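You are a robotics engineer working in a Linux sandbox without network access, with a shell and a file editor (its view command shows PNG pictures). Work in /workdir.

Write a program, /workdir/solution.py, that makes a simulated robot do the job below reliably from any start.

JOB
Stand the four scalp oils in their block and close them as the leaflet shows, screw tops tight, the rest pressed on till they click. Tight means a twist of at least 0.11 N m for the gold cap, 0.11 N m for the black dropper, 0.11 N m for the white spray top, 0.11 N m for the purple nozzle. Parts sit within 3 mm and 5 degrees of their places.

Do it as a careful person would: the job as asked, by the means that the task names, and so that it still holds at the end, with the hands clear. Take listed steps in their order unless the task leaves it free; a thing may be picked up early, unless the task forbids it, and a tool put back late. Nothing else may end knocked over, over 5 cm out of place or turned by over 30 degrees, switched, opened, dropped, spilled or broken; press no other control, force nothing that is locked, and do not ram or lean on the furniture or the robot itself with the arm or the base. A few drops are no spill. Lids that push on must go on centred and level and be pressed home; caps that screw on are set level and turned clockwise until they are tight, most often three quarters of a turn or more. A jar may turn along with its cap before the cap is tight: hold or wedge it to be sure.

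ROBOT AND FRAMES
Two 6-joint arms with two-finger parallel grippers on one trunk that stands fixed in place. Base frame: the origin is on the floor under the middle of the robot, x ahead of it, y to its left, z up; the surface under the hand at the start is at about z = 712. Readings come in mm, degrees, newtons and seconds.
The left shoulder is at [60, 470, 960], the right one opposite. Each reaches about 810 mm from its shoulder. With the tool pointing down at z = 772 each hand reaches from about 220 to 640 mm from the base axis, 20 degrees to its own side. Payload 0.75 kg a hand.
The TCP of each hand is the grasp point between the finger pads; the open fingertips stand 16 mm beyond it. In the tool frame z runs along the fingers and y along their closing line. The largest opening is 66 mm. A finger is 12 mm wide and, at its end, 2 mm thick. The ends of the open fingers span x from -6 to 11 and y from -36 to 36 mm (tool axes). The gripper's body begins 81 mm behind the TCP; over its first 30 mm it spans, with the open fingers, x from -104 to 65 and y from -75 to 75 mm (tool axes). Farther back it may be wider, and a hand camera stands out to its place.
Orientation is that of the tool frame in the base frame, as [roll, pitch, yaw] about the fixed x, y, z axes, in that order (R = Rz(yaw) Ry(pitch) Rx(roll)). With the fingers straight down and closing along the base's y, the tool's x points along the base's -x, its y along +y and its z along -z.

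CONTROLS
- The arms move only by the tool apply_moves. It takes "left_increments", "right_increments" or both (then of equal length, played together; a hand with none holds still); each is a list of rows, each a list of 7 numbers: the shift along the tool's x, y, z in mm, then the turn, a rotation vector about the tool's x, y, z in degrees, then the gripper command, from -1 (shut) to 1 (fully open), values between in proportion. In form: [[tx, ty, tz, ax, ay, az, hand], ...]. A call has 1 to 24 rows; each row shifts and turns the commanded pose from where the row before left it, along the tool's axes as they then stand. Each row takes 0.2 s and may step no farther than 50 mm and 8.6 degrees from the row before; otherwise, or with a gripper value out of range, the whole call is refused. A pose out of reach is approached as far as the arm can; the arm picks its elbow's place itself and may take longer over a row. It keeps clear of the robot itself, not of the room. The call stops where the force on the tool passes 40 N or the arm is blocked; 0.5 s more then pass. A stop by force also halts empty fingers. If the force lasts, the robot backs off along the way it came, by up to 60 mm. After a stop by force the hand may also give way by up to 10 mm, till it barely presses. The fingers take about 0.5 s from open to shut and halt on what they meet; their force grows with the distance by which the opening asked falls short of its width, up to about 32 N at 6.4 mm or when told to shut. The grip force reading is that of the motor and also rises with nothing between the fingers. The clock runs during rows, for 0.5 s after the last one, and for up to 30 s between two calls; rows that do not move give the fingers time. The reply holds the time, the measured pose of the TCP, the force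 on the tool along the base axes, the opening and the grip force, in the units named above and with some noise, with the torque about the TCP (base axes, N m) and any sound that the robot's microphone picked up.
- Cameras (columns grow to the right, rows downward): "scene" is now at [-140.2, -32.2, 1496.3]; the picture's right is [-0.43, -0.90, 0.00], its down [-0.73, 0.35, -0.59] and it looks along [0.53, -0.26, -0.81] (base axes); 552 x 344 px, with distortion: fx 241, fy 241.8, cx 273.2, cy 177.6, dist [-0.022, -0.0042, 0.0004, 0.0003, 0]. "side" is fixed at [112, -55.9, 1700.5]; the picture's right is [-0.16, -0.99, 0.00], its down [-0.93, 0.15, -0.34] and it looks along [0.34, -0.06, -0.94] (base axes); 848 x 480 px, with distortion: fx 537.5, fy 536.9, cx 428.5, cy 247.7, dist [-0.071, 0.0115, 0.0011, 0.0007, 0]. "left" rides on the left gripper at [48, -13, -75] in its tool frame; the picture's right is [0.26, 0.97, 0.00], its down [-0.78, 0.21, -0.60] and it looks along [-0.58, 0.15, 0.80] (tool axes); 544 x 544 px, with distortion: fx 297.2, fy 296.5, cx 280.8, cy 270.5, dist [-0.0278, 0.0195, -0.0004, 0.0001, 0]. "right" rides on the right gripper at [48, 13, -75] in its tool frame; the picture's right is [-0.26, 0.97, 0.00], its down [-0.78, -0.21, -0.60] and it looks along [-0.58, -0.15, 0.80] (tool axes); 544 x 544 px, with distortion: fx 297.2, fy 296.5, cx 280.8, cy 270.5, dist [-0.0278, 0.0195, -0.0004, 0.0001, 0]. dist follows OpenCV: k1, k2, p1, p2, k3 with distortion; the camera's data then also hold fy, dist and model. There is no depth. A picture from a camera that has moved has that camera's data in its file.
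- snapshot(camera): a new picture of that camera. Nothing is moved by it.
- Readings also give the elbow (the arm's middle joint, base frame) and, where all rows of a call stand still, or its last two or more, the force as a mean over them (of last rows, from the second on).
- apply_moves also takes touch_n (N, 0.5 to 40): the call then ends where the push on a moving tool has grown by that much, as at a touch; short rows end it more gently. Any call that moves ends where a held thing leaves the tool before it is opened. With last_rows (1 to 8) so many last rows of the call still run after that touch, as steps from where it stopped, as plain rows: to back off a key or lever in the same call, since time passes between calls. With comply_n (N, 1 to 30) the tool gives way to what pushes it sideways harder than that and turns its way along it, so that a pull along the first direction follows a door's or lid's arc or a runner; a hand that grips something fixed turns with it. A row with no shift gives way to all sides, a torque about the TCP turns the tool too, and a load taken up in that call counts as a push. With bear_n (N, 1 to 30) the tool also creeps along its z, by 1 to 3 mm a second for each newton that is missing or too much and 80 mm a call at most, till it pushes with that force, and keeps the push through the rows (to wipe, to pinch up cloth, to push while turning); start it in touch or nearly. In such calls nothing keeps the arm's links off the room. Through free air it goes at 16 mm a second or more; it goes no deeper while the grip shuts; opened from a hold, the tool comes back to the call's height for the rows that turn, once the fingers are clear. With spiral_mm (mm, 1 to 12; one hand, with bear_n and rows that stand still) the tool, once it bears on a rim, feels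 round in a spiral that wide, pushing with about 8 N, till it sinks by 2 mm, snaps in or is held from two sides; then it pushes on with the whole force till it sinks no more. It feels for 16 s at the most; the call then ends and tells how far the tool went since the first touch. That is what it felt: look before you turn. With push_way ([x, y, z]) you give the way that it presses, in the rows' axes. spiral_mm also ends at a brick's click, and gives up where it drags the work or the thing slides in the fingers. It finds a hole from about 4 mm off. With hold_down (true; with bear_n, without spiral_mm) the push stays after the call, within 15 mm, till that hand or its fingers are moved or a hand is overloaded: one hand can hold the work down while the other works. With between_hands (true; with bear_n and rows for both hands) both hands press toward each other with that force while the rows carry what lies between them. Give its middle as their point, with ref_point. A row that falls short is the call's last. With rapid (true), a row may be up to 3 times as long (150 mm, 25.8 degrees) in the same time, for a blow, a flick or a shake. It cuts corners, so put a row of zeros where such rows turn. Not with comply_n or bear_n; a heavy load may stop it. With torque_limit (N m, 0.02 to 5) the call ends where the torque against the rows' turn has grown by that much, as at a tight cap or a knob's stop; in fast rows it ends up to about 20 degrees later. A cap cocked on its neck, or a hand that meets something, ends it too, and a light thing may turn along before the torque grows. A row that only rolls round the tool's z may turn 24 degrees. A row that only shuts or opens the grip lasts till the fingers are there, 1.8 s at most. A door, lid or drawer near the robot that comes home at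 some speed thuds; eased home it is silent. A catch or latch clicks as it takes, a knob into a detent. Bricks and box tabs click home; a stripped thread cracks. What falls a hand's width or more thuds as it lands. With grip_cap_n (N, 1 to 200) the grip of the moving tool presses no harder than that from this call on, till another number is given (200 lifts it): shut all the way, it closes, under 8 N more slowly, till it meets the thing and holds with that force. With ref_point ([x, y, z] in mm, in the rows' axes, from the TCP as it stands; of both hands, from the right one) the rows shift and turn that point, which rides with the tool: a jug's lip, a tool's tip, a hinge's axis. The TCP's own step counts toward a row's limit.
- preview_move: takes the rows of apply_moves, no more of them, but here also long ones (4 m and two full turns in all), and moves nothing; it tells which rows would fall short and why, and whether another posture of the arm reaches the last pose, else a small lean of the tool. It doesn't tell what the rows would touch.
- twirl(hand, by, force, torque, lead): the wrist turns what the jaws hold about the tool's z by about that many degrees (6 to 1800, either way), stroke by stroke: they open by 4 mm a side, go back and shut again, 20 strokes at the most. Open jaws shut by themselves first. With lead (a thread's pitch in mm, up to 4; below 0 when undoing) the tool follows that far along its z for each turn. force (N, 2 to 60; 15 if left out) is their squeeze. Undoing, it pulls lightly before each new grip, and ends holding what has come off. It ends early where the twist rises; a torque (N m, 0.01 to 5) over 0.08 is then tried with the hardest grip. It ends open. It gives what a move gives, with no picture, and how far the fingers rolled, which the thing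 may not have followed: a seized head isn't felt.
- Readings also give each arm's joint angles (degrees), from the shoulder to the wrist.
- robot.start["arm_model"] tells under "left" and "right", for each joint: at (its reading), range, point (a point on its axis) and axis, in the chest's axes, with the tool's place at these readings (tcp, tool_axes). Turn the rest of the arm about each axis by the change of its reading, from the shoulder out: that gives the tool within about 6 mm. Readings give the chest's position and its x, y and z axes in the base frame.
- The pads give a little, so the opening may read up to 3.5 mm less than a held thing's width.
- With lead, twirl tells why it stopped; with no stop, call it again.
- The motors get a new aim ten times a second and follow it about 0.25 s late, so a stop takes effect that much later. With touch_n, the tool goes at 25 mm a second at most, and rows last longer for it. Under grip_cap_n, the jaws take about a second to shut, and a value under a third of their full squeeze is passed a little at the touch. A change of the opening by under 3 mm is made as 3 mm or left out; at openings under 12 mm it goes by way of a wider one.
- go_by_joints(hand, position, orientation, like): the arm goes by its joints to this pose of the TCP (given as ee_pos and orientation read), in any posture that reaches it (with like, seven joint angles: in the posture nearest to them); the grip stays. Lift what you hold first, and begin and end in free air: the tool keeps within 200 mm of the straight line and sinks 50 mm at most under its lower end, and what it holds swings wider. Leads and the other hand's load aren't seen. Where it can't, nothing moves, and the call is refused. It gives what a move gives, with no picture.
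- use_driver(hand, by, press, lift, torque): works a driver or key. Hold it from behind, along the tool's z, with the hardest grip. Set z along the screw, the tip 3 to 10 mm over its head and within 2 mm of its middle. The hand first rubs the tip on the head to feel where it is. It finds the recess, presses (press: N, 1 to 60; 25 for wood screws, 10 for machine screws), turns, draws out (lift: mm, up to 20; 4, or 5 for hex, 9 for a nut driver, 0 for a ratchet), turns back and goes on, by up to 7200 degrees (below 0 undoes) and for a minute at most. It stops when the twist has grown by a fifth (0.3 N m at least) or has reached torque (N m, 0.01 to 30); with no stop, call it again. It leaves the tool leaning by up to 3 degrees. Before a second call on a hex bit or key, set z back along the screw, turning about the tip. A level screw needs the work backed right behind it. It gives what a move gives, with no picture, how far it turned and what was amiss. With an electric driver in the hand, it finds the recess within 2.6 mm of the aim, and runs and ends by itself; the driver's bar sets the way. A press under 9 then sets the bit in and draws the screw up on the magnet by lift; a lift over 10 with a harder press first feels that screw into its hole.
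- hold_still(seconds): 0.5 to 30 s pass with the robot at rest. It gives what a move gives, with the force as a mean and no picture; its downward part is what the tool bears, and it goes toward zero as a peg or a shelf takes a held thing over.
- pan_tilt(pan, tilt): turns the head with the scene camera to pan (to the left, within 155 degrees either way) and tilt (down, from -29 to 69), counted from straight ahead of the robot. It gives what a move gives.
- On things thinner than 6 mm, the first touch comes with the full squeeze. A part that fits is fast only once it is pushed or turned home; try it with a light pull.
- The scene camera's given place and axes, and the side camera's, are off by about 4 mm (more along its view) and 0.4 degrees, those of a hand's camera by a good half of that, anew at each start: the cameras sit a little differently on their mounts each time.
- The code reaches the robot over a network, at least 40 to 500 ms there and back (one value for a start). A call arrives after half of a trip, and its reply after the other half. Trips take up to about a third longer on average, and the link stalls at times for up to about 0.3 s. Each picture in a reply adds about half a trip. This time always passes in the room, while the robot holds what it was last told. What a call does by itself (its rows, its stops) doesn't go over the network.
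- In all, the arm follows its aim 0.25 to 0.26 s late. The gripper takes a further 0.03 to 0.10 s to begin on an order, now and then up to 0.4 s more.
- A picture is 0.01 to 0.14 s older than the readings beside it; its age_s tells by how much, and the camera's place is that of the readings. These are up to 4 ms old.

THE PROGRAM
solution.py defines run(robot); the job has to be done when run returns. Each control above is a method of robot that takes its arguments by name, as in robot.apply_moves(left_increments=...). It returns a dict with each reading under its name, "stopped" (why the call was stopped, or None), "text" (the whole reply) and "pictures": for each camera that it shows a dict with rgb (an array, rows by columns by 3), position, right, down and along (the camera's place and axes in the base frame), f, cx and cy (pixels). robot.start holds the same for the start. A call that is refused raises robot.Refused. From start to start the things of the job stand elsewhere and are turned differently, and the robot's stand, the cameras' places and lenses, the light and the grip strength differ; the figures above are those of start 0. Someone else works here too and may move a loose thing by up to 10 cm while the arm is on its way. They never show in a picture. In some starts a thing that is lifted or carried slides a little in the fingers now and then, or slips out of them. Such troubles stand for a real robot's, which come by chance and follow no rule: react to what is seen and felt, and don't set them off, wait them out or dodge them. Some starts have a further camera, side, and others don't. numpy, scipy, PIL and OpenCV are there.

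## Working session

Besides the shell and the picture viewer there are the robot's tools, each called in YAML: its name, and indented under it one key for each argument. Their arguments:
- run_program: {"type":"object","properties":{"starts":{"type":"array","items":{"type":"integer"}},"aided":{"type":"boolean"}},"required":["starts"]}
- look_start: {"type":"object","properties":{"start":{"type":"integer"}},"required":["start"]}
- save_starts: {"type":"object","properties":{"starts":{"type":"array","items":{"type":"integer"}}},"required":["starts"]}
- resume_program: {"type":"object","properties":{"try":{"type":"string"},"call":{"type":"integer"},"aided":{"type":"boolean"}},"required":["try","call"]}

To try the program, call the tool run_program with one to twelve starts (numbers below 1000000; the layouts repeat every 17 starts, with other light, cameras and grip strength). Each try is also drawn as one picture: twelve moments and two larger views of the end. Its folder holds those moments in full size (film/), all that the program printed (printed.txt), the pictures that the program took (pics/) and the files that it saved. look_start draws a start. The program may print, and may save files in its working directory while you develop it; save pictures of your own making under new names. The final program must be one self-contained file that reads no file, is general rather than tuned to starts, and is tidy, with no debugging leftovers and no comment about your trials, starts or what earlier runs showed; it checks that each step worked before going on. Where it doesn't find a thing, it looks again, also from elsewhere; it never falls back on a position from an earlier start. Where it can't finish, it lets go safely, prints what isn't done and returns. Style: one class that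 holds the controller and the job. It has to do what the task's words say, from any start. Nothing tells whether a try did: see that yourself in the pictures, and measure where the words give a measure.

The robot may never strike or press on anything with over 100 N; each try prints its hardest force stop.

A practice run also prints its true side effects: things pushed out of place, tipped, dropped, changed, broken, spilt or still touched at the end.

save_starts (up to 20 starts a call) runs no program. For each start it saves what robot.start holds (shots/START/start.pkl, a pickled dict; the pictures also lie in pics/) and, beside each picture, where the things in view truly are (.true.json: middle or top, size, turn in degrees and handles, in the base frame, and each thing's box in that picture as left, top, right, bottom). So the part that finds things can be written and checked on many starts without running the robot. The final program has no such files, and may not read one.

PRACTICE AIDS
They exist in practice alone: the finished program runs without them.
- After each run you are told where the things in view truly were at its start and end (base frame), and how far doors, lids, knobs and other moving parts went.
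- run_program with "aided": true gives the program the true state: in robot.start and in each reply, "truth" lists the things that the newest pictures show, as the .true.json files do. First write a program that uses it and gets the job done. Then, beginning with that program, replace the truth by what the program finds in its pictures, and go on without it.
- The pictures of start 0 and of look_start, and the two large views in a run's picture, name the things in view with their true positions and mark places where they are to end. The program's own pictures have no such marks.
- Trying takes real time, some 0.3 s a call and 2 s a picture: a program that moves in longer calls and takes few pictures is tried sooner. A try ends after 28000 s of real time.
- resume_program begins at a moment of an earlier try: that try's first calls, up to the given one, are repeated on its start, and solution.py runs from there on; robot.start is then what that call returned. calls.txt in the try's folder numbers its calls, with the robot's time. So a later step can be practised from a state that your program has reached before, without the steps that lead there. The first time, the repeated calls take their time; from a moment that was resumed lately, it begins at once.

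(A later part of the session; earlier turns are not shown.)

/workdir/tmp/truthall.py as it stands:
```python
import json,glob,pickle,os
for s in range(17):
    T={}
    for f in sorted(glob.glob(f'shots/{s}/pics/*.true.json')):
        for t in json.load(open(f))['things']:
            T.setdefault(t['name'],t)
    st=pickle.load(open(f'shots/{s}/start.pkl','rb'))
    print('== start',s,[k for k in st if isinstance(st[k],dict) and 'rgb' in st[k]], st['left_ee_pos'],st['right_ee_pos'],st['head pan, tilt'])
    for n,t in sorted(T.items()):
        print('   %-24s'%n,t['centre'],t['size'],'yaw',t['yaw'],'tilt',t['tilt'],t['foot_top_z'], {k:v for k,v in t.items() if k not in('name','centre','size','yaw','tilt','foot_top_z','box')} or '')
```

View /workdir/tmp/side0.png

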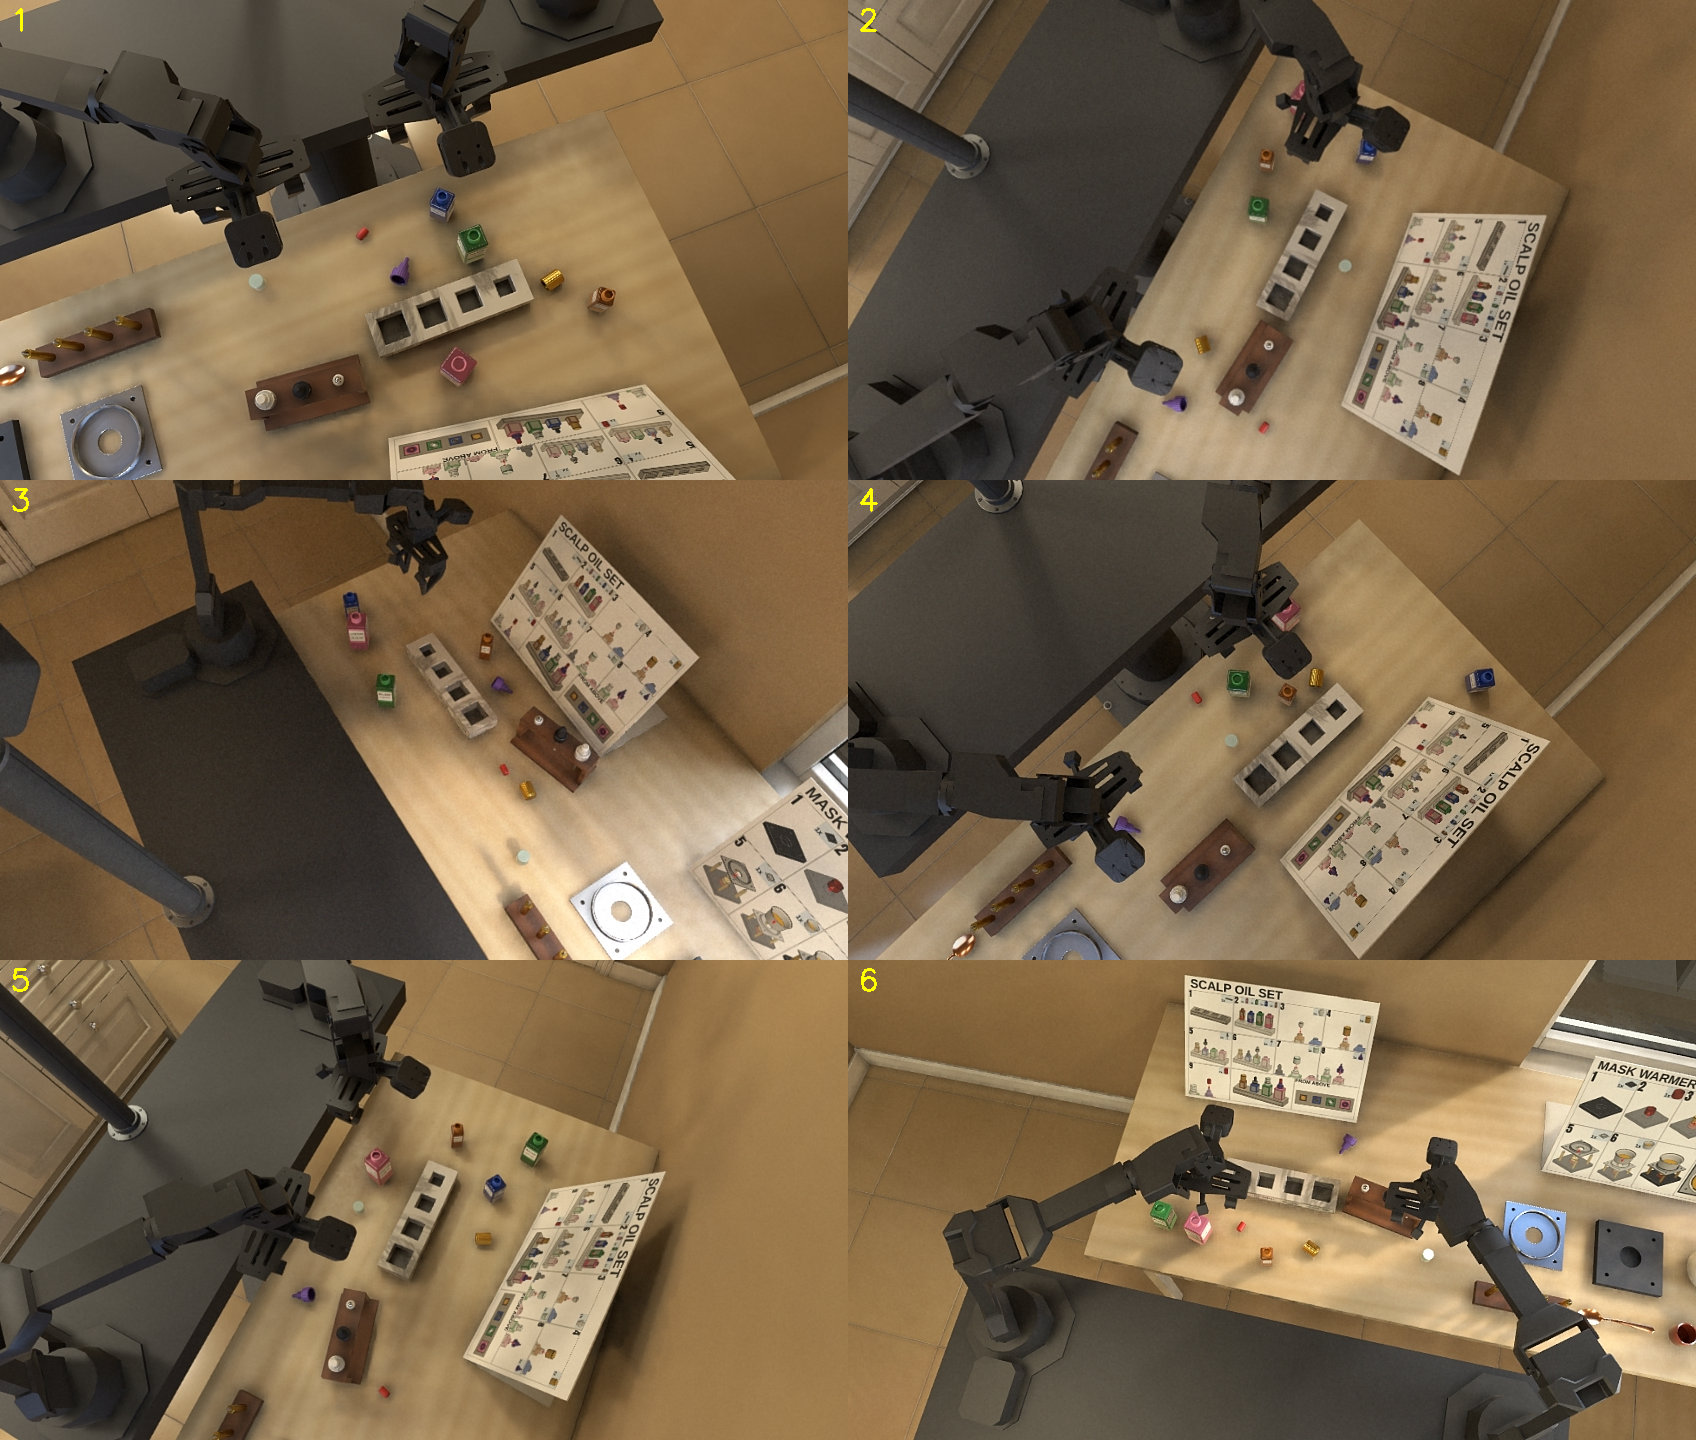

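View /workdir/tmp/scene1.png

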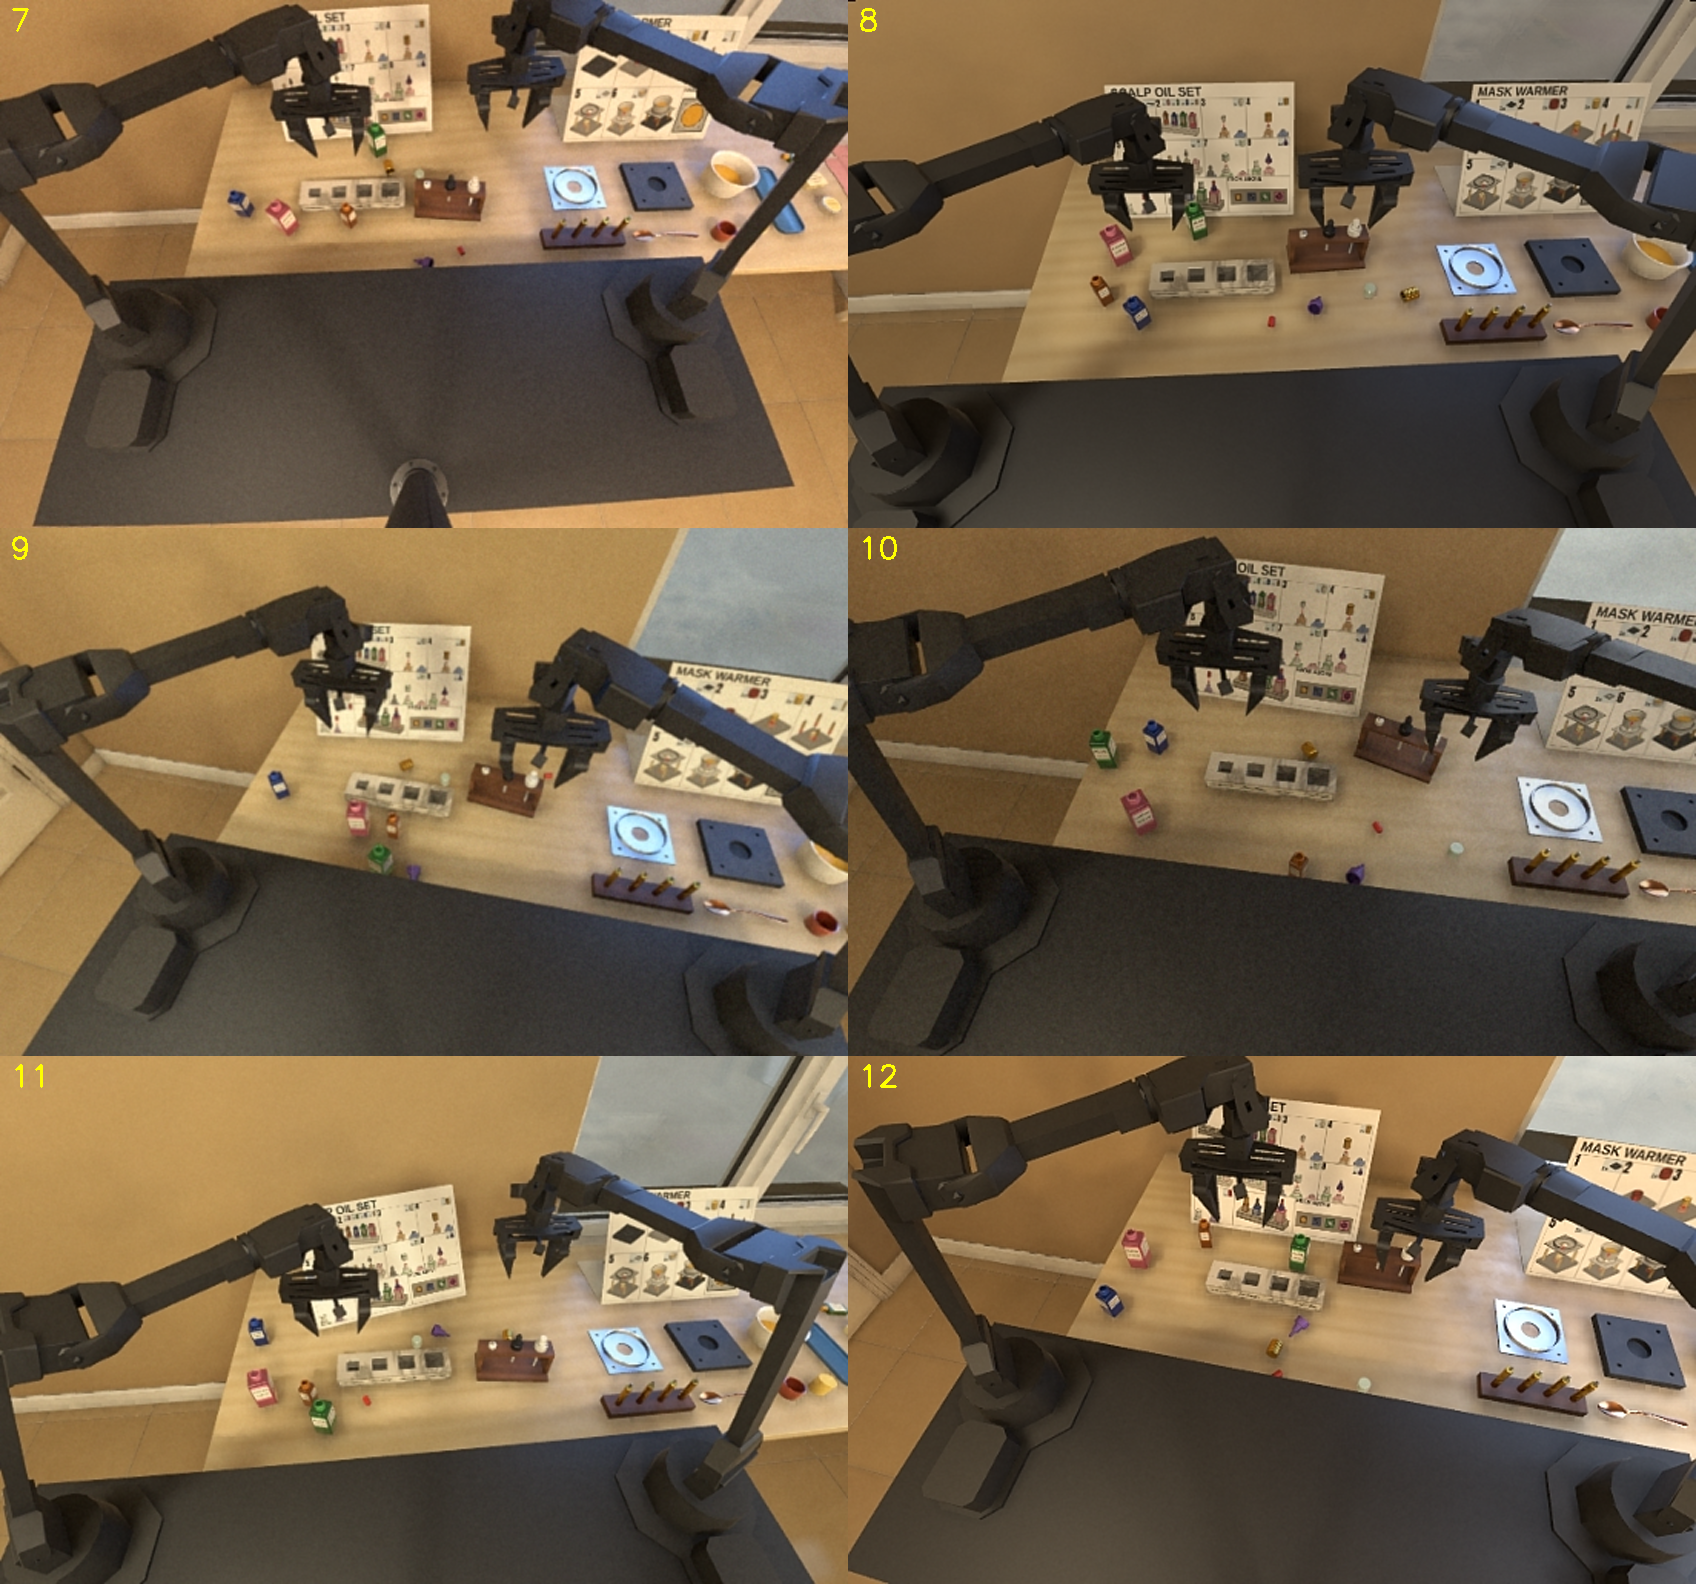

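```bash
cd /workdir; cat > solution.py <<'E'
import time, os, sys, pickle
import numpy as np
def run(robot):
    print(os.getcwd(), os.listdir('.'), sys.version)
    print([m for m in dir(robot) if not m.startswith('_')])
    s=robot.start
    print(s.keys())
    print(s.get('truth'))
    def show(tag,r,t0):
        print(tag,'wall %.2f'%(time.time()-t0),'t',r['time_s'],r['left_ee_pos'],r['left_orientation'],r['left_ft_force'],r['left_torque'],r['left_joint angles'],r['stopped'])
    t0=time.time(); r=robot.apply_moves(left_increments=[[0,0,0,0,0,0,1]]); show('zero',r,t0)
    print(r['text']); print(r.keys(), type(r['pictures']), list(r['pictures'].keys()))
    for i in range(3):
        t0=time.time(); r=robot.apply_moves(left_increments=[[0,0,0,0,0,0,1]]); show('zero',r,t0)
    for i in range(3):
        t0=time.time(); r=robot.apply_moves(left_increments=[[0,0,30,0,0,0,1]]); show('down30',r,t0)
    for i in range(12):
        t0=time.time(); r=robot.apply_moves(left_increments=[[0,0,-2,0,0,0,1]]); show('up2',r,t0)
    for i in range(10):
        t0=time.time(); r=robot.apply_moves(left_increments=[[0,1,0,0,0,0,1]]); show('y1',r,t0)
    for i in range(10):
        t0=time.time(); r=robot.apply_moves(left_increments=[[0,-1,0,0,0,0,1]]); show('y-1',r,t0)
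    t0=time.time(); r=robot.hold_still(seconds=3); show('hold',r,t0)
    t0=time.time(); r=robot.snapshot(camera='left'); print(time.time()-t0, r.keys(), r['text'])
    t0=time.time(); x=r['pictures']['left']['rgb']; print(time.time()-t0, x.shape)
    print(r.get('truth'))
    t0=time.time(); r=robot.preview_move(left_increments=[[-300,0,0,0,0,0,1]]); print(time.time()-t0,r)
E
```

```text
(no output)
```

run_program:
  starts: [0]
  aided: true

```text
start 0: the program ran to its end; ended at 35 s after 42 calls; force stops 0; side effects: none; picture: runs/002_start0/film.png
truly, at the start (base frame, mm): brown square bottle middle [453.0, -65.0, 752.0], turned 140.0 degrees; blue square bottle middle [659.0, 83.0, 752.0], turned -73.0 degrees; green square bottle middle [455.0, 94.0, 760.0], turned 139.0 degrees; pink square bottle middle [654.0, -18.0, 762.0], turned -118.0 degrees; roller ball plug middle [556.0, -213.0, 795.0], turned 1.0 degrees; gold cap middle [357.0, -182.0, 724.0], turned -89.0 degrees; black dropper middle [557.0, -268.0, 787.0], turned 1.0 degrees; white spray top middle [558.0, -323.0, 776.0], turned 1.0 degrees; clear spray cover middle [388.0, 4.0, 724.0], turned -151.0 degrees; purple nozzle middle [617.0, -442.0, 723.0], turned 8.0 degrees; red tip cap middle [459.0, -173.0, 719.0], turned 151.0 degrees; dropper stand middle [557.0, -268.0, 752.0], turned -89.0 degrees; brass leg middle [396.0, -500.0, 765.0], turned 0.0 degrees; marble bottle block middle [546.0, -10.0, 729.0], turned -90.0 degrees; brass leg middle [396.0, -550.0, 765.0], turned 0.0 degrees; brass leg middle [396.0, -600.0, 765.0], turned 0.0 degrees
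truly, at the end (base frame, mm): brown square bottle middle [453.0, -65.0, 752.0], turned 140.0 degrees; blue square bottle middle [659.0, 83.0, 752.0], turned -73.0 degrees; green square bottle middle [455.0, 94.0, 760.0], turned 139.0 degrees; pink square bottle middle [654.0, -18.0, 762.0], turned -118.0 degrees; roller ball plug middle [556.0, -213.0, 795.0], turned 1.0 degrees; gold cap middle [357.0, -182.0, 724.0], turned -89.0 degrees; black dropper middle [557.0, -268.0, 787.0], turned 1.0 degrees; white spray top middle [558.0, -323.0, 776.0], turned 1.0 degrees; clear spray cover middle [388.0, 4.0, 724.0], turned -151.0 degrees; purple nozzle middle [617.0, -442.0, 723.0], turned 8.0 degrees; red tip cap middle [459.0, -173.0, 719.0], turned 151.0 degrees; marble bottle block middle [546.0, -10.0, 729.0], turned -90.0 degrees; dropper stand middle [557.0, -268.0, 752.0], turned -89.0 degrees; brass leg middle [396.0, -500.0, 765.0], turned 0.0 degrees; brass leg middle [396.0, -550.0, 765.0], turned 0.0 degrees; brass leg middle [396.0, -600.0, 765.0], turned 0.0 degrees
om here)', 'left hand would fall short': 'row 1 (row 1: the arm is stretched; short by 197.0 mm and 0.0 degrees; no clear posture reaches the last pose from here)', 'truth': [{'name': 'brown square bottle', 'centre': [453.0, -65.0, 752.0], 'size': [27.0, 27.0, 80.0], 'yaw': 140.0, 'tilt': 0, 'foot_top_z': [712.0, 792.0]}, {'name': 'blue square bottle', 'centre': [659.0, 83.0, 752.0], 'size': [34.0, 34.0, 80.0], 'yaw': -73.0, 'tilt': 0, 'foot_top_z': [712.0, 792.0]}, {'name': 'green square bottle', 'centre': [455.0, 94.0, 760.0], 'size': [38.0, 38.0, 96.0], 'yaw': 139.0, 'tilt': 0, 'foot_top_z': [712.0, 808.0]}, {'name': 'pink square bottle', 'centre': [654.0, -18.0, 762.0], 'size': [42.0,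 42.0, 100.0], 'yaw': -118.0, 'tilt': 0, 'foot_top_z': [712.0, 812.0]}, {'name': 'roller ball plug', 'centre': [556.0, -213.0, 795.0], 'size': [16.0, 16.0, 22.0], 'yaw': 1.0, 'tilt': 0, 'foot_top_z': [784.0, 806.0]}, {'name': 'gold cap', 'centre': [357.0, -182.0, 724.0], 'size': [26.0, 25.0, 32.0], 'yaw': -89.0, 'tilt': 89, 'foot_top_z': [712.0, 737.0]}, {'name': 'black dropper', 'centre': [557.0, -268.0, 787.0], 'size': [26.0, 25.0, 98.0], 'yaw': 1.0, 'tilt': 0, 'foot_top_z': [738.0, 835.0]}, {'name': 'white spray top', 'centre': [558.0, -323.0, 776.0], 'size': [28.0, 27.0, 105.0], 'yaw': 1.0, 'tilt': 0, 'foot_top_z': [724.0, 828.0]}, {'name': 'clear spray cover', 'centre': [388.0, 4.0, 724.0], 'size': [24.0, 23.0, 25.0], 'yaw': -151.0, 'tilt': 0, 'foot_top_z': [712.0, 737.0]}, {'name': 'purple nozzle', 'centre': [617.0, -442.0, 723.0], 'size': [30.0, 29.0, 48.0], 'yaw': 8.0, 'tilt': 110, 'foot_top_z': [700.0, 745.0]}, {'name': 'red tip cap', 'centre': [459.0, -173.0, 719.0], 'size': [14.0, 13.0, 21.0], 'yaw': 151.0, 'tilt': 89, 'foot_top_z': [712.0, 725.0]}, {'name': 'marble bottle block', 'centre': [546.0, -10.0, 729.0], 'size': [264.0, 72.0, 34.0], 'yaw': -90.0, 'tilt': 0, 'foot_top_z': [712.0, 746.0]}, {'name': 'dropper stand', 'centre': [557.0, -268.0, 752.0], 'size': [170.0, 80.0, 80.0], 'yaw': -89.0, 'tilt': 0, 'foot_top_z': [712.0, 792.0]}, {'name': 'brass leg', 'centre': [396.0, -500.0, 765.0], 'size': [14.0, 14.0, 89.0], 'yaw': 0.0, 'tilt': 0, 'foot_top_z': [721.0, 810.0]}, {'name': 'brass leg', 'centre': [396.0, -550.0, 765.0], 'size': [14.0, 14.0, 89.0], 'yaw': 0.0, 'tilt': 0, 'foot_top_z': [721.0, 810.0]}, {'name': 'brass leg', 'centre': [396.0, -600.0, 765.0], 'size': [14.0, 14.0, 89.0], 'yaw': 0.0, 'tilt': 0, 'foot_top_z': [721.0, 810.0]}], 'pictures': {}}
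```

```bash
cd /workdir; ls -R runs | head -40; cut -c1-420 runs/002_start0/printed.txt; head -5 runs/002_start0/calls.txt
```

```text
runs:
002_start0

runs/002_start0:
calls.txt
film
film.png
pics
printed.txt
solution.py

runs/002_start0/film:
00_0s.png
01_6s.png
02_6s.png
03_11s.png
04_17s.png
05_17s.png
06_22s.png
07_22s.png
08_28s.png
09_34s.png
10_34s.png
11_35s.png

runs/002_start0/pics:
000_left.json
000_left.png
000_right.json
000_right.png
000_scene.json
000_scene.png
000_side.json
000_side.png
047_left.json
047_left.png
/workdir/runs/002_start0 ['.link', 'solution.py', 'printed.txt', 'pics'] 3.13.15 (main, Aug  5 2026, 12:25:43) [GCC 15.3.0]
['Refused', 'start']
dict_keys(['stopped', 'text', 'time_s', 'left_ee_pos', 'left_orientation', 'left_ft_force', 'left_torque', 'left_finger_gap', 'left_grip_force', 'left_joint angles', 'left_elbow', 'right_ee_pos', 'right_orientation', 'right_ft_force', 'right_torque', 'right_finger_gap', 'right_grip_force', 'right_joint angles', 'right_elbow', 'chest position', 'chest axes', 'head pan, tilt', 'truth', 'pictures', 'arm_model'])
[{'name': 'brown square bottle', 'centre': [453.0, -65.0, 752.0], 'size': [27.0, 27.0, 80.0], 'yaw': 140.0, 'tilt': 0, 'foot_top_z': [712.0, 792.0]}, {'name': 'blue square bottle', 'centre': [659.0, 83.0, 752.0], 'size': [34.0, 34.0, 80.0], 'yaw': -73.0, 'tilt': 0, 'foot_top_z': [712.0, 792.0]}, {'name': 'green square bottle', 'centre': [455.0, 94.0, 760.0], 'size': [38.0, 38.0, 96.0], 'yaw': 139.0, 'tilt': 0, 'foot_
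zero wall 0.22 t 0.8 [347.0, 60.2, 1030.6] [179.2, -0.7, 179.8] [-1.9, 3.2, -1.4] [-0.17, -0.03, 0.0] [54.9, 31.5, 0.0, 49.7, 0.1, 99.8, 54.7] None
time_s: 0.8
left_ee_pos: [347.0, 60.2, 1030.6]
left_orientation: [179.2, -0.7, 179.8]
left_ft_force: [-1.9, 3.2, -1.4]
left_mean force: [-1.54, 2.53, -1.52]
left_torque: [-0.17, -0.03, 0.0]
left_finger_gap: 66.0
left_grip_force: 0.0
left_joint angles: [54.9, 31.5, 0.0, 49.7, 0.1, 99.8, 54.7]
left_elbow: [178.8, 300.1, 1184.9]
right_ee_pos: [421.8, -303.1, 1059.8]
right_orientation: [-179.8, -0.8, -179.9]
right_ft_force: [0.9, 0.8, 0.7]
right_mean force: [0.9, 0.5, 0.48]
right_torque: [-0.05, -0.01, 0.01]
right_finger_gap: 66.0
right_grip_force: 0.1
right_joint angles: [24.7, 8.2, 0.0, 79.7, 0.1, 93.0, 24.6]
right_elbow: [152.2, -427.9, 1248.1]
left joints allow a turn about the tool's z of: [230.0, -120.0]
chest position: [0.1, 0.1, 960.1]
chest axes: [[1.0, 0.0, 0.0], [0.0, 1.0, 0.0], [0.0, 0.0, 1.0]]
head pan, tilt: [-25.7, 53.7]
dict_keys(['stopped', 'text', 'time_s', 'left_ee_pos', 'left_orientation', 'left_ft_force', 'left_mean force', 'left_torque', 'left_finger_gap', 'left_grip_force', 'left_joint angles', 'left_elbow', 'right_ee_pos', 'right_orientation', 'right_ft_force', 'right_mean force', 'right_torque', 'right_finger_gap', 'right_grip_force', 'right_joint angles', 'right_elbow', "left joints allow a turn about the tool's z of", 'ch
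zero wall 0.20 t 1.6 [347.0, 60.2, 1030.7] [179.2, -0.6, 179.8] [-1.2, 3.3, -1.4] [-0.14, -0.02, -0.01] [54.9, 31.5, 0.0, 49.7, 0.1, 99.8, 54.7] None
zero wall 0.19 t 2.4 [347.0, 60.2, 1030.7] [179.2, -0.6, 179.8] [-0.8, 2.6, -2.4] [-0.14, -0.04, -0.05] [54.9, 31.5, 0.0, 49.7, 0.1, 99.8, 54.7] None
zero wall 0.19 t 3.1 [347.0, 60.2, 1030.7] [179.2, -0.6, 179.8] [-1.4, 2.8, -1.5] [-0.15, -0.05, -0.03] [54.9, 31.5, 0.0, 49.7, 0.1, 99.9, 54.7] None
down30 wall 0.22 t 3.9 [347.3, 59.5, 994.9] [178.5, -1.2, 179.8] [4.6, -6.8, 1.6] [0.05, 0.09, 0.0] [55.0, 31.6, 0.0, 56.3, 0.1, 94.0, 54.7] None
down30 wall 0.21 t 4.7 [346.9, 60.3, 964.1] [178.4, -1.2, 179.8] [5.1, -7.5, 0.6] [0.06, 0.07, 0.01] [55.0, 31.6, 0.0, 62.3, 0.1, 88.1, 54.7] None
down30 wall 0.20 t 5.5 [346.2, 60.9, 938.0] [178.8, -0.9, 179.7] [3.5, -2.7, 1.1] [0.09, 0.1, 0.01] [55.0, 31.7, 0.0, 67.2, 0.1, 82.6, 54.7] None
up2 wall 0.38 t 6.3 [346.2, 61.0, 937.7] [178.8, -0.9, 179.7] [0.0, 0.5, -1.0] [-0.13, -0.08, -0.02] [55.0, 31.6, 0.0, 67.3, 0.1, 82.5, 54.7] None
up2 wall 0.19 t 7.1 [345.5, 61.8, 937.9] [178.6, -1.1, 179.8] [-0.1, 0.0, -1.5] [-0.12, -0.07, -0.04] [55.0, 31.6, 0.0, 67.3, 0.1, 82.9, 54.7] None
up2 wall 0.20 t 7.9 [345.3, 62.7, 938.6] [178.4, -1.2, 179.8] [-1.2, 1.1, -1.9] [-0.16, -0.07, -0.02] [55.0, 31.6, 0.0, 67.2, 0.1, 83.2, 54.7] None
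up2 wall 0.20 t 8.7 [345.2, 62.1, 940.8] [178.4, -1.2, 179.8] [0.4, 0.8, -2.4] [-0.13, -0.06, 0.02] [55.0, 31.6, 0.0, 66.8, 0.1, 83.6, 54.7] None
up2 wall 0.20 t 9.4 [345.0, 62.8, 941.8] [178.3, -1.3, 179.8] [-0.6, 0.5, -2.7] [-0.12, -0.06, 0.01] [55.0, 31.6, 0.0, 66.6, 0.1, 84.0, 54.7] None
up2 wall 0.19 t 10.2 [345.7, 62.1, 945.5] [178.4, -1.2, 179.8] [-1.5, 2.2, -2.7] [-0.13, -0.08, -0.03] [55.0, 31.6, 0.0, 66.0, 0.1, 84.5, 54.7] None
up2 wall 0.22 t 11.0 [345.6, 61.8, 947.2] [178.4, -1.2, 179.8] [-1.4, 1.7, -2.0] [-0.13, -0.07, -0.01] [55.0, 31.5, 0.0, 65.7, 0.1, 84.8, 54.7] None
up2 wall 0.32 t 11.8 [346.0, 61.6, 949.2] [178.4, -1.2, 179.8] [-0.1, 1.0, -2.6] [-0.11, -0.08, -0.02] [55.0, 31.5, 0.0, 65.3, 0.1, 85.2, 54.7] None
up2 wall 0.19 t 12.6 [345.7, 61.9, 950.1] [178.3, -1.2, 179.8] [-0.5, 0.9, -2.5] [-0.15, -0.08, -0.03] [55.0, 31.5, 0.0, 65.2, 0.1, 85.4, 54.7] None
up2 wall 0.21 t 13.4 [345.8, 61.9, 951.9] [178.3, -1.2, 179.8] [-1.7, 1.2, -3.0] [-0.14, -0.08, -0.01] [55.0, 31.5, 0.0, 64.9, 0.1, 85.7, 54.7] None
up2 wall 0.19 t 14.2 [345.5, 62.1, 953.4] [178.3, -1.3, 179.8] [-0.3, 1.3, -2.2] [-0.15, -0.07, 0.02] [55.0, 31.5, 0.0, 64.7, 0.1, 86.1, 54.7] None
up2 wall 0.19 t 15.0 [345.9, 62.4, 955.3] [178.2, -1.3, 179.8] [-0.1, 0.4, -1.9] [-0.14, -0.07, 0.0] [55.0, 31.4, 0.0, 64.2, 0.1, 86.5, 54.7] None
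y1 wall 0.19 t 15.8 [345.9, 62.3, 955.6] [178.3, -1.3, 179.8] [2.1, -2.9, -1.9] [-0.06, -0.06, -0.03] [55.0, 31.4, 0.0, 64.2, 0.1, 86.5, 54.7] None
y1 wall 0.18 t 16.5 [345.6, 62.3, 956.2] [178.3, -1.3, 179.8] [4.7, -7.1, 0.9] [0.11, 0.11, -0.04] [55.0, 31.3, 0.0, 64.3, 0.1, 86.5, 54.7] None
y1 wall 0.32 t 17.3 [345.8, 62.5, 956.3] [178.3, -1.3, 179.8] [5.2, -7.4, 1.1] [0.05, 0.1, 0.0] [54.9, 31.3, 0.0, 64.4, 0.1, 86.5, 54.7] None
y1 wall 0.19 t 18.1 [345.4, 63.2, 957.2] [178.3, -1.2, 179.8] [4.1, -7.3, 1.1] [0.06, 0.07, 0.06] [54.9, 31.1, 0.0, 64.6, 0.1, 86.5, 54.7] None
y1 wall 0.20 t 18.9 [346.5, 64.5, 957.8] [178.3, -1.2, 179.8] [5.2, -6.9, 0.4] [0.07, 0.06, 0.01] [54.7, 30.9, 0.0, 64.7, 0.1, 86.5, 54.5] None
y1 wall 0.20 t 19.7 [345.9, 65.4, 957.3] [178.3, -1.3, 179.8] [4.8, -7.9, 1.1] [0.11, 0.11, 0.03] [54.7, 30.7, 0.0, 65.1, 0.1, 86.3, 54.5] None
y1 wall 0.19 t 20.5 [345.2, 66.3, 956.8] [178.3, -1.3, 179.8] [5.7, -7.5, 1.6] [0.1, 0.07, 0.0] [54.7, 30.5, 0.0, 65.6, 0.1, 86.1, 54.5] None
y1 wall 0.20 t 21.3 [345.9, 67.6, 956.6] [178.3, -1.3, 179.8] [5.2, -6.5, 0.6] [0.11, 0.09, 0.06] [54.6, 30.3, 0.0, 65.9, 0.1, 85.9, 54.3] None
y1 wall 0.20 t 22.1 [345.3, 68.1, 957.3] [178.3, -1.2, 179.8] [4.8, -6.4, 1.3] [0.15, 0.1, -0.02] [54.6, 30.1, 0.0, 66.1, 0.1, 85.9, 54.3] None
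y1 wall 0.31 t 22.9 [345.5, 69.7, 957.0] [178.3, -1.2, 179.7] [4.7, -7.8, 1.0] [0.1, 0.09, 0.03] [54.5, 29.9, 0.0, 66.6, 0.1, 85.6, 54.2] None
y-1 wall 0.19 t 23.7 [345.5, 69.7, 957.0] [178.3, -1.2, 179.8] [1.7, -1.9, -0.9] [0.0, 0.03, 0.02] [54.5, 29.8, 0.0, 66.6, 0.1, 85.6, 54.2] None
y-1 wall 0.19 t 24.4 [345.5, 69.7, 957.2] [178.4, -1.2, 179.8] [0.2, -0.5, -2.2] [-0.06, 0.0, 0.0] [54.5, 29.8, 0.0, 66.6, 0.1, 85.6, 54.2] None
y-1 wall 0.20 t 25.2 [346.1, 69.1, 958.5] [178.5, -1.1, 179.8] [-0.9, 2.2, -2.2] [-0.14, -0.04, -0.01] [54.5, 29.8, 0.0, 66.4, 0.1, 85.6, 54.2] None
y-1 wall 0.19 t 26.0 [346.5, 68.1, 961.3] [178.7, -0.9, 179.8] [-2.3, 2.9, -1.0] [-0.17, -0.1, -0.01] [54.5, 29.8, 0.0, 65.9, 0.1, 85.9, 54.2] None
y-1 wall 0.19 t 26.8 [346.5, 67.9, 961.5] [178.7, -0.9, 179.8] [-1.6, 2.8, -2.4] [-0.12, -0.05, -0.05] [54.5, 29.8, 0.0, 65.9, 0.0, 85.9, 54.3] None
y-1 wall 0.20 t 27.6 [347.2, 66.4, 964.2] [179.0, -0.7, 179.8] [-2.3, 4.2, -1.6] [-0.18, -0.07, -0.01] [54.6, 29.8, 0.0, 65.3, 0.0, 86.1, 54.3] None
y-1 wall 0.39 t 28.4 [347.3, 66.3, 964.4] [179.1, -0.7, 179.8] [-2.7, 5.3, -1.2] [-0.07, -0.03, 0.0] [54.6, 29.8, 0.0, 65.3, 0.0, 86.1, 54.3] None
y-1 wall 0.18 t 29.2 [346.6, 65.1, 965.9] [179.2, -0.6, 179.8] [-4.5, 5.4, -1.6] [-0.08, -0.06, -0.02] [54.7, 29.8, 0.0, 65.0, 0.0, 86.2, 54.4] None
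y-1 wall 0.18 t 29.9 [346.6, 63.8, 967.3] [179.3, -0.5, 179.8] [-4.3, 5.5, -2.1] [-0.09, -0.11, -0.02] [54.8, 29.9, 0.0, 64.6, 0.0, 86.4, 54.6] None
y-1 wall 0.20 t 30.7 [346.8, 63.5, 967.5] [179.3, -0.5, 179.8] [-4.0, 6.3, -1.4] [-0.13, -0.08, -0.02] [54.8, 30.0, 0.0, 64.4, 0.0, 86.5, 54.6] None
hold wall 0.67 t 34.3 [347.0, 63.2, 967.7] [179.3, -0.5, 179.8] [-2.4, 3.9, -0.9] [-0.08, -0.05, -0.01] [54.8, 30.0, 0.0, 64.3, 0.0, 86.6, 54.6] None
0.6909723281860352 dict_keys(['stopped', 'text', 'taken', 'truth', 'pictures']) taken
7.152557373046875e-07 (544, 544, 3)
[{'name': 'brown square bottle', 'centre': [453.0, -65.0, 752.0], 'size': [27.0, 27.0, 80.0], 'yaw': 140.0, 'tilt': 0, 'foot_top_z': [712.0, 792.0]}, {'name': 'blue square bottle', 'centre': [659.0, 83.0, 752.0], 'size': [34.0, 34.0, 80.0], 'yaw': -73.0, 'tilt': 0, 'foot_top_z': [712.0, 792.0]}, {'name': 'green square bottle', 'centre': [455.0, 94.0, 760.0], 'size': [38.0, 38.0, 96.0], 'yaw': 139.0, 'tilt': 0, 'foot_
0.09462809562683105 {'stopped': None, 'text': 'left hand would fall short: row 1 (row 1: the arm is stretched; short by 197.0 mm and 0.0 degrees; no clear posture reaches the last pose from here)', 'left hand would fall short': 'row 1 (row 1: the arm is stretched; short by 197.0 mm and 0.0 degrees; no clear posture reaches the last pose from here)', 'truth': [{'name': 'brown square bottle', 'centre': [453.0, -65.0, 7
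1 0.8 s apply_moves
2 1.6 s apply_moves
3 2.4 s apply_moves
4 3.1 s apply_moves
5 3.9 s apply_moves
```

```bash
mkdir -p /workdir/dev; cd /workdir
cat > dev/kin.py <<'E'
import numpy as np
from scipy.spatial.transform import Rotation as Rot
D=np.pi/180
def rx(a): c,s=np.cos(a),np.sin(a); return np.array([[1,0,0],[0,c,-s],[0,s,c]])
def ry(a): c,s=np.cos(a),np.sin(a); return np.array([[c,0,s],[0,1,0],[-s,0,c]])
def rz(a): c,s=np.cos(a),np.sin(a); return np.array([[c,-s,0],[s,c,0],[0,0,1]])
def pose(R,p):
    T=np.eye(4);T[:3,:3]=R;T[:3,3]=p;return T
def inv(T): return pose(T[:3,:3].T,-T[:3,:3].T@T[:3,3])
def rv(R): return Rot.from_matrix(R).as_rotvec()
def rm(v): return Rot.from_rotvec(v).as_matrix()
def read_pose(r,h): return pose(Rot.from_euler('xyz',r[h+'_orientation'],degrees=True).as_matrix(),r[h+'_ee_pos'])
SH={'left':np.array([60,470,960.]),'right':np.array([60,-470,960.])}
SG={'left':np.array([-1,1,1,-1,1,-1.]),'right':np.ones(6)}
L1=np.hypot(300,60);A1=np.arctan2(60,300);L2=300.;L3=200.
RT=np.array([[0,0,1],[0,1,0],[-1,0,0.]])
def read_q(r,h): return np.array(r[h+'_joint angles'])[[0,1,3,4,5,6]]*SG[h]*D
def fk(h,q):
    R0=rz(q[0]); e=SH[h]+R0@ry(q[1])@np.array([60,0,300.])
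    R=R0@ry(q[1]+q[2]-np.pi/2); w=e+R[:,0]*L2
    R=R@rx(q[3])@ry(q[4])@rx(q[5])
    return pose(R@RT,w+R[:,0]*L3)
def ik(h,T,flip=False):
    w=T[:3,3]-T[:3,2]*L3-SH[h]
    q0=np.arctan2(w[1],w[0]); r=np.hypot(w[0],w[1]); d=np.linalg.norm(w)
    c=(d*d-L1*L1-L2*L2)/(2*L1*L2)
    if abs(c)>1: return None
    g=np.arccos(c); up=np.arctan2(r,w[2])-np.arctan2(L2*np.sin(g),L1+L2*np.cos(g))
    q1=up-A1; q2=g+A1
    M=(rz(q0)@ry(q1+q2-np.pi/2)).T@T[:3,:3]@RT.T
    s=-1 if flip else 1
    q4=s*np.arccos(np.clip(M[0,0],-1,1)); q3=np.arctan2(s*M[1,0],-s*M[2,0]); q5=np.arctan2(s*M[0,1],s*M[0,2])
    return np.array([q0,q1,q2,q3,q4,q5])
def tool(p,az=0,lean=0,roll=0):
    """az: heading; lean: fingers point outward along the heading by this much"""
    return pose(rz(az*D)@ry(-lean*D)@np.diag([-1,1,-1.])@rz(roll*D),p)
CAM={'left':np.array([48,-13,-75.]),'right':np.array([48,13,-75.])}
class Bot:
    def __init__(s,robot):
        s.r=robot; s.last=robot.start; s.cmd={h:read_pose(s.last,h) for h in SH}; s.grip={h:1. for h in SH}; s.log=[]
    def play(s,h,Ts,grip=None,**kw):
        if grip is not None: s.grip[h]=grip
        rows=[]
        for T in Ts:
            d=inv(s.cmd[h])@T; rows.append([*map(float,d[:3,3]),*map(float,rv(d[:3,:3])/D),float(s.grip[h])]); s.cmd[h]=T
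        for i in range(0,len(rows),24):
            s.last=s.r.apply_moves(**{h+'_increments':rows[i:i+24]},**kw)
            if s.last['stopped']: print('STOP',s.last['stopped']); break
        return s.last
    def line(s,h,T,mm=30,deg=7,still=0,**kw):
        A=s.cmd[h]; v=rv(A[:3,:3].T@T[:3,:3]); d=T[:3,3]-A[:3,3]
        n=max(1,int(np.ceil(max(np.linalg.norm(d)/mm,np.linalg.norm(v)/D/deg))))
        return s.play(h,[pose(A[:3,:3]@rm(v*k/n),A[:3,3]+d*k/n) for k in range(1,n+1)]+[T]*still,**kw)
    def joints(s,h,q,still=0,**kw):
        a=ik(h,s.cmd[h]); n=1
        while True:
            Ts=[fk(h,a+(q-a)*k/n) for k in range(n+1)]
            ds=[inv(A)@B for A,B in zip(Ts,Ts[1:])]
            if all(np.linalg.norm(d[:3,3])<40 and np.linalg.norm(rv(d[:3,:3]))<8*D for d in ds): break
            n+=1
        return s.play(h,Ts[1:]+[Ts[-1]]*still,**kw)
    def snap(s,cam,tag=''):
        r=s.r.snapshot(camera=cam); p=dict(r['pictures'][cam])
        s.log.append(dict(cam=cam,tag=tag,pic=p,read={k:v for k,v in s.last.items() if k not in('pictures','truth','arm_model')},cmd={h:s.cmd[h].copy() for h in SH},truth=r.get('truth')))
        return p
def meas_q(r,h):
    q=ik(h,read_pose(r,h)); return q
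E
cat > solution.py <<'E'
import sys,pickle; sys.path.insert(0,'/workdir/dev')
from kin import *
np.set_printoptions(precision=2,suppress=True,linewidth=200)
def run(robot):
    b=Bot(robot); out=[]
    for h in SH:
        print(h,fk(h,read_q(b.last,h))[:3,3],b.last[h+'_ee_pos'],ik(h,b.cmd[h])/D,read_q(b.last,h)/D)
    h='left'
    T=tool([400,250,950],az=-30)
    r=robot.go_by_joints(hand=h,position=T[:3,3].tolist(),orientation=Rot.from_matrix(T[:3,:3]).as_euler('xyz',degrees=True).tolist())
    b.cmd[h]=T; b.last=r
    def rec(tag):
        q=ik(h,b.cmd[h]); r=b.last
        out.append((tag,q,meas_q(r,h),r[h+'_ft_force'],r[h+'_torque'],r[h+'_elbow']))
    rec('gbj')
    for T in [T,tool([520,150,900],az=-30,lean=10),tool([300,400,900],az=-30,lean=0)]:
        q0=ik(h,T); b.joints(h,q0); rec('arr')
        for j in range(6):
            for a in [3,0,-3,0]:
                q=q0.copy(); q[j]+=a*D; b.joints(h,q); rec('j%d %+d'%(j,a))
        sg=np.array([1,1,-1,1,1,1.])
        for rep in range(2):
            for n,amp in [(16,2.0),(10,1.6)]:
                b.joints(h,q0+(1 if rep else -1)*4*D*sg)
                b.play(h,[fk(h,q0+sg*D*amp*(1-k/n)*(-1)**k) for k in range(n) for _ in range(1)]+[fk(h,q0)]); rec('dith1 %d'%n)
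                b.joints(h,q0+(1 if rep else -1)*4*D*sg)
                b.play(h,[fk(h,q0+sg*D*amp*(1-k/n)*(-1)**k) for k in range(n) for _ in range(2)]+[fk(h,q0)]); rec('dith2 %d'%n)
    pickle.dump(out,open('out.pkl','wb'))
    with open('log.txt','w') as f:
        for t,q,m,F,M,e in out: print('%-9s'%t,(m-q)/D,F,M,file=f)
E
python3 - <<'E'
import sys; sys.path.insert(0,'/workdir/dev')
from kin import *
import pickle
s=pickle.load(open('/workdir/shots/0/start.pkl','rb'))
for h in SH: print(h,fk(h,read_q(s,h))[:3,3],s[h+'_ee_pos'],ik(h,read_pose(s,h))/D,read_q(s,h)/D)
E
```

```text
left [ 347.73064076   60.0025023  1030.36864392] [347.1, 60.1, 1030.6] [-5.49805411e+01  3.13787648e+01  4.98613864e+01 -2.91821806e-02
  9.97594223e+01 -5.47810481e+01] [-54.9  31.5  49.7  -0.1  99.8 -54.7]
right [ 422.34241386 -303.34111025 1059.39291937] [422.0, -303.5, 1059.9] [ 2.47151016e+01  8.12353816e+00  7.97055017e+01 -3.04938115e-02
  9.30648627e+01  2.46109162e+01] [24.7  8.2 79.7  0.  93.  24.6]
```

run_program:
  starts: [5]
  aided: true

```text
start 5: the program crashed; ended at 30 s after 28 calls; force stops 0; side effects: none; picture: runs/003_start5/film.png
truly, at the start (base frame, mm): brown square bottle middle [444.0, 304.0, 752.0], turned 31.0 degrees; blue square bottle middle [570.0, 216.0, 752.0], turned 146.0 degrees; green square bottle middle [618.0, 338.0, 760.0], turned -14.0 degrees; pink square bottle middle [317.0, 157.0, 762.0], turned -107.0 degrees; roller ball plug middle [409.0, -142.0, 795.0], turned 13.0 degrees; gold cap middle [590.0, 107.0, 724.0], turned -65.0 degrees; black dropper middle [422.0, -196.0, 787.0], turned 13.0 degrees; white spray top middle [435.0, -249.0, 776.0], turned 13.0 degrees; clear spray cover middle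 [313.0, 62.0, 724.0], turned 140.0 degrees; purple nozzle middle [290.0, -161.0, 723.0], turned -65.0 degrees; red tip cap middle [530.0, -261.0, 719.0], turned 71.0 degrees; dropper stand middle [422.0, -196.0, 752.0], turned -77.0 degrees; marble bottle block middle [446.0, 90.0, 729.0], turned -90.0 degrees; brass leg middle [296.0, -400.0, 765.0], turned 0.0 degrees; brass leg middle [296.0, -450.0, 765.0], turned 0.0 degrees
truly, at the end (base frame, mm): brown square bottle middle [444.0, 304.0, 752.0], turned 31.0 degrees; blue square bottle middle [570.0, 216.0, 752.0], turned 146.0 degrees; green square bottle middle [618.0, 338.0, 760.0], turned -14.0 degrees; pink square bottle middle [317.0, 157.0, 762.0], turned -107.0 degrees; roller ball plug middle [409.0, -142.0, 795.0], turned 13.0 degrees; gold cap middle [590.0, 107.0, 724.0], turned -65.0 degrees; black dropper middle [422.0, -196.0, 787.0], turned 13.0 degrees; white spray top middle [435.0, -249.0, 776.0], turned 13.0 degrees; clear spray cover middle [313.0, 62.0, 724.0], turned 140.0 degrees; purple nozzle middle [290.0, -161.0, 723.0], turned -65.0 degrees; red tip cap middle [530.0, -261.0, 719.0], turned 71.0 degrees; marble bottle block middle [446.0, 90.0, 729.0], turned -90.0 degrees; dropper stand middle [422.0, -196.0, 752.0], turned -77.0 degrees; brass leg middle [296.0, -400.0, 765.0], turned 0.0 degrees; brass leg middle [296.0, -450.0, 765.0], turned 0.0 degrees; leaflet middle [762.0, 61.0, 845.0], turned -96.0 degrees
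left [ 319.95  149.58 1015.67] [319.6, 149.9, 1015.9] [-50.92  11.03  84.15  -0.09  85.66 -50.81] [-50.9  11.1  84.1  -0.1  85.6 -50.7]
right [ 335.4  -109.06 1025.13] [335.1, -109.4, 1025.6] [52.71 19.43 70.08 -0.1  91.3  52.9 ] [52.7 19.6 69.9 -0.1 91.4 52.8]
Traceback (most recent call last):
  File "solution.py", line 25, in run
    b.play(h,[fk(h,q0+sg*D*amp*(1-k/n)*(-1)**k) for k in range(n) for _ in range(1)]+[fk(h,q0)]); rec('dith1 %d'%n)
    ~~~~~~^^^^^^^^^^^^^^^^^^^^^^^^^^^^^^^^^^^^^^^^^^^^^^^^^^^^^^^^^^^^^^^^^^^^^^^^^^^^^^^^^^^^^^
  File "/workdir/dev/kin.py", line 47, in play
    s.last=s.r.apply_moves(**{h+'_increments':rows[i:i+24]},**kw)
           ~~~~~~~~~~~~~~~^^^^^^^^^^^^^^^^^^^^^^^^^^^^^^^^^^^^^^^
Refused: row 1 steps farther than a row can; nothing moved
```

```bash
cd /workdir; python3 - <<'E'
import pickle,numpy as np
for s in range(0,17,3):
    m=pickle.load(open(f'shots/{s}/start.pkl','rb'))['arm_model']
    for h in m:
        P=np.array(m[h]['point']); e=P[3]-P[1]
        print(s,h,P[1],'%.2f %.2f %.2f'%(np.linalg.norm(e),np.linalg.norm(P[5]-P[3]),np.linalg.norm(m[h]['tcp']-P[5])),'%.3f'%(np.degrees(np.arctan2(np.hypot(*e[:2]),e[2]))-m[h]['at'][1]))
E
sed -i 's/b.joints(h,q0+(1 if rep else -1)\*4\*D\*sg)/b.joints(h,q0+(1 if rep else -1)*4*D*sg); b.joints(h,q0)/; s/(16,2.0),(10,1.6)/(16,1.6),(8,1.6)/; s/sg=np.array(\[1,1,-1,1,1,1.\])/sg=np.array([.5,.6,-1,1,1,1.])/' solution.py
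```

```text
0 left [ 60. 470.   0.] 305.88 299.99 199.73 11.227
0 right [  60. -470.    0.] 305.86 300.00 199.72 11.216
3 left [ 60. 470.   0.] 305.89 300.04 199.82 11.222
3 right [  60. -470.    0.] 305.85 300.03 199.74 11.216
6 left [ 60. 470.   0.] 305.89 300.01 199.73 11.225
6 right [  60. -470.    0.] 305.82 300.00 199.72 11.234
9 left [ 60. 470.   0.] 305.81 300.05 199.72 11.218
9 right [  60. -470.    0.] 305.84 300.04 199.82 11.224
12 left [ 60. 470.   0.] 305.89 299.98 199.72 11.229
12 right [  60. -470.    0.] 305.85 299.99 199.72 11.233
15 left [ 60. 470.   0.] 305.80 300.05 199.73 11.232
15 right [  60. -470.    0.] 305.82 299.96 199.72 11.236
```

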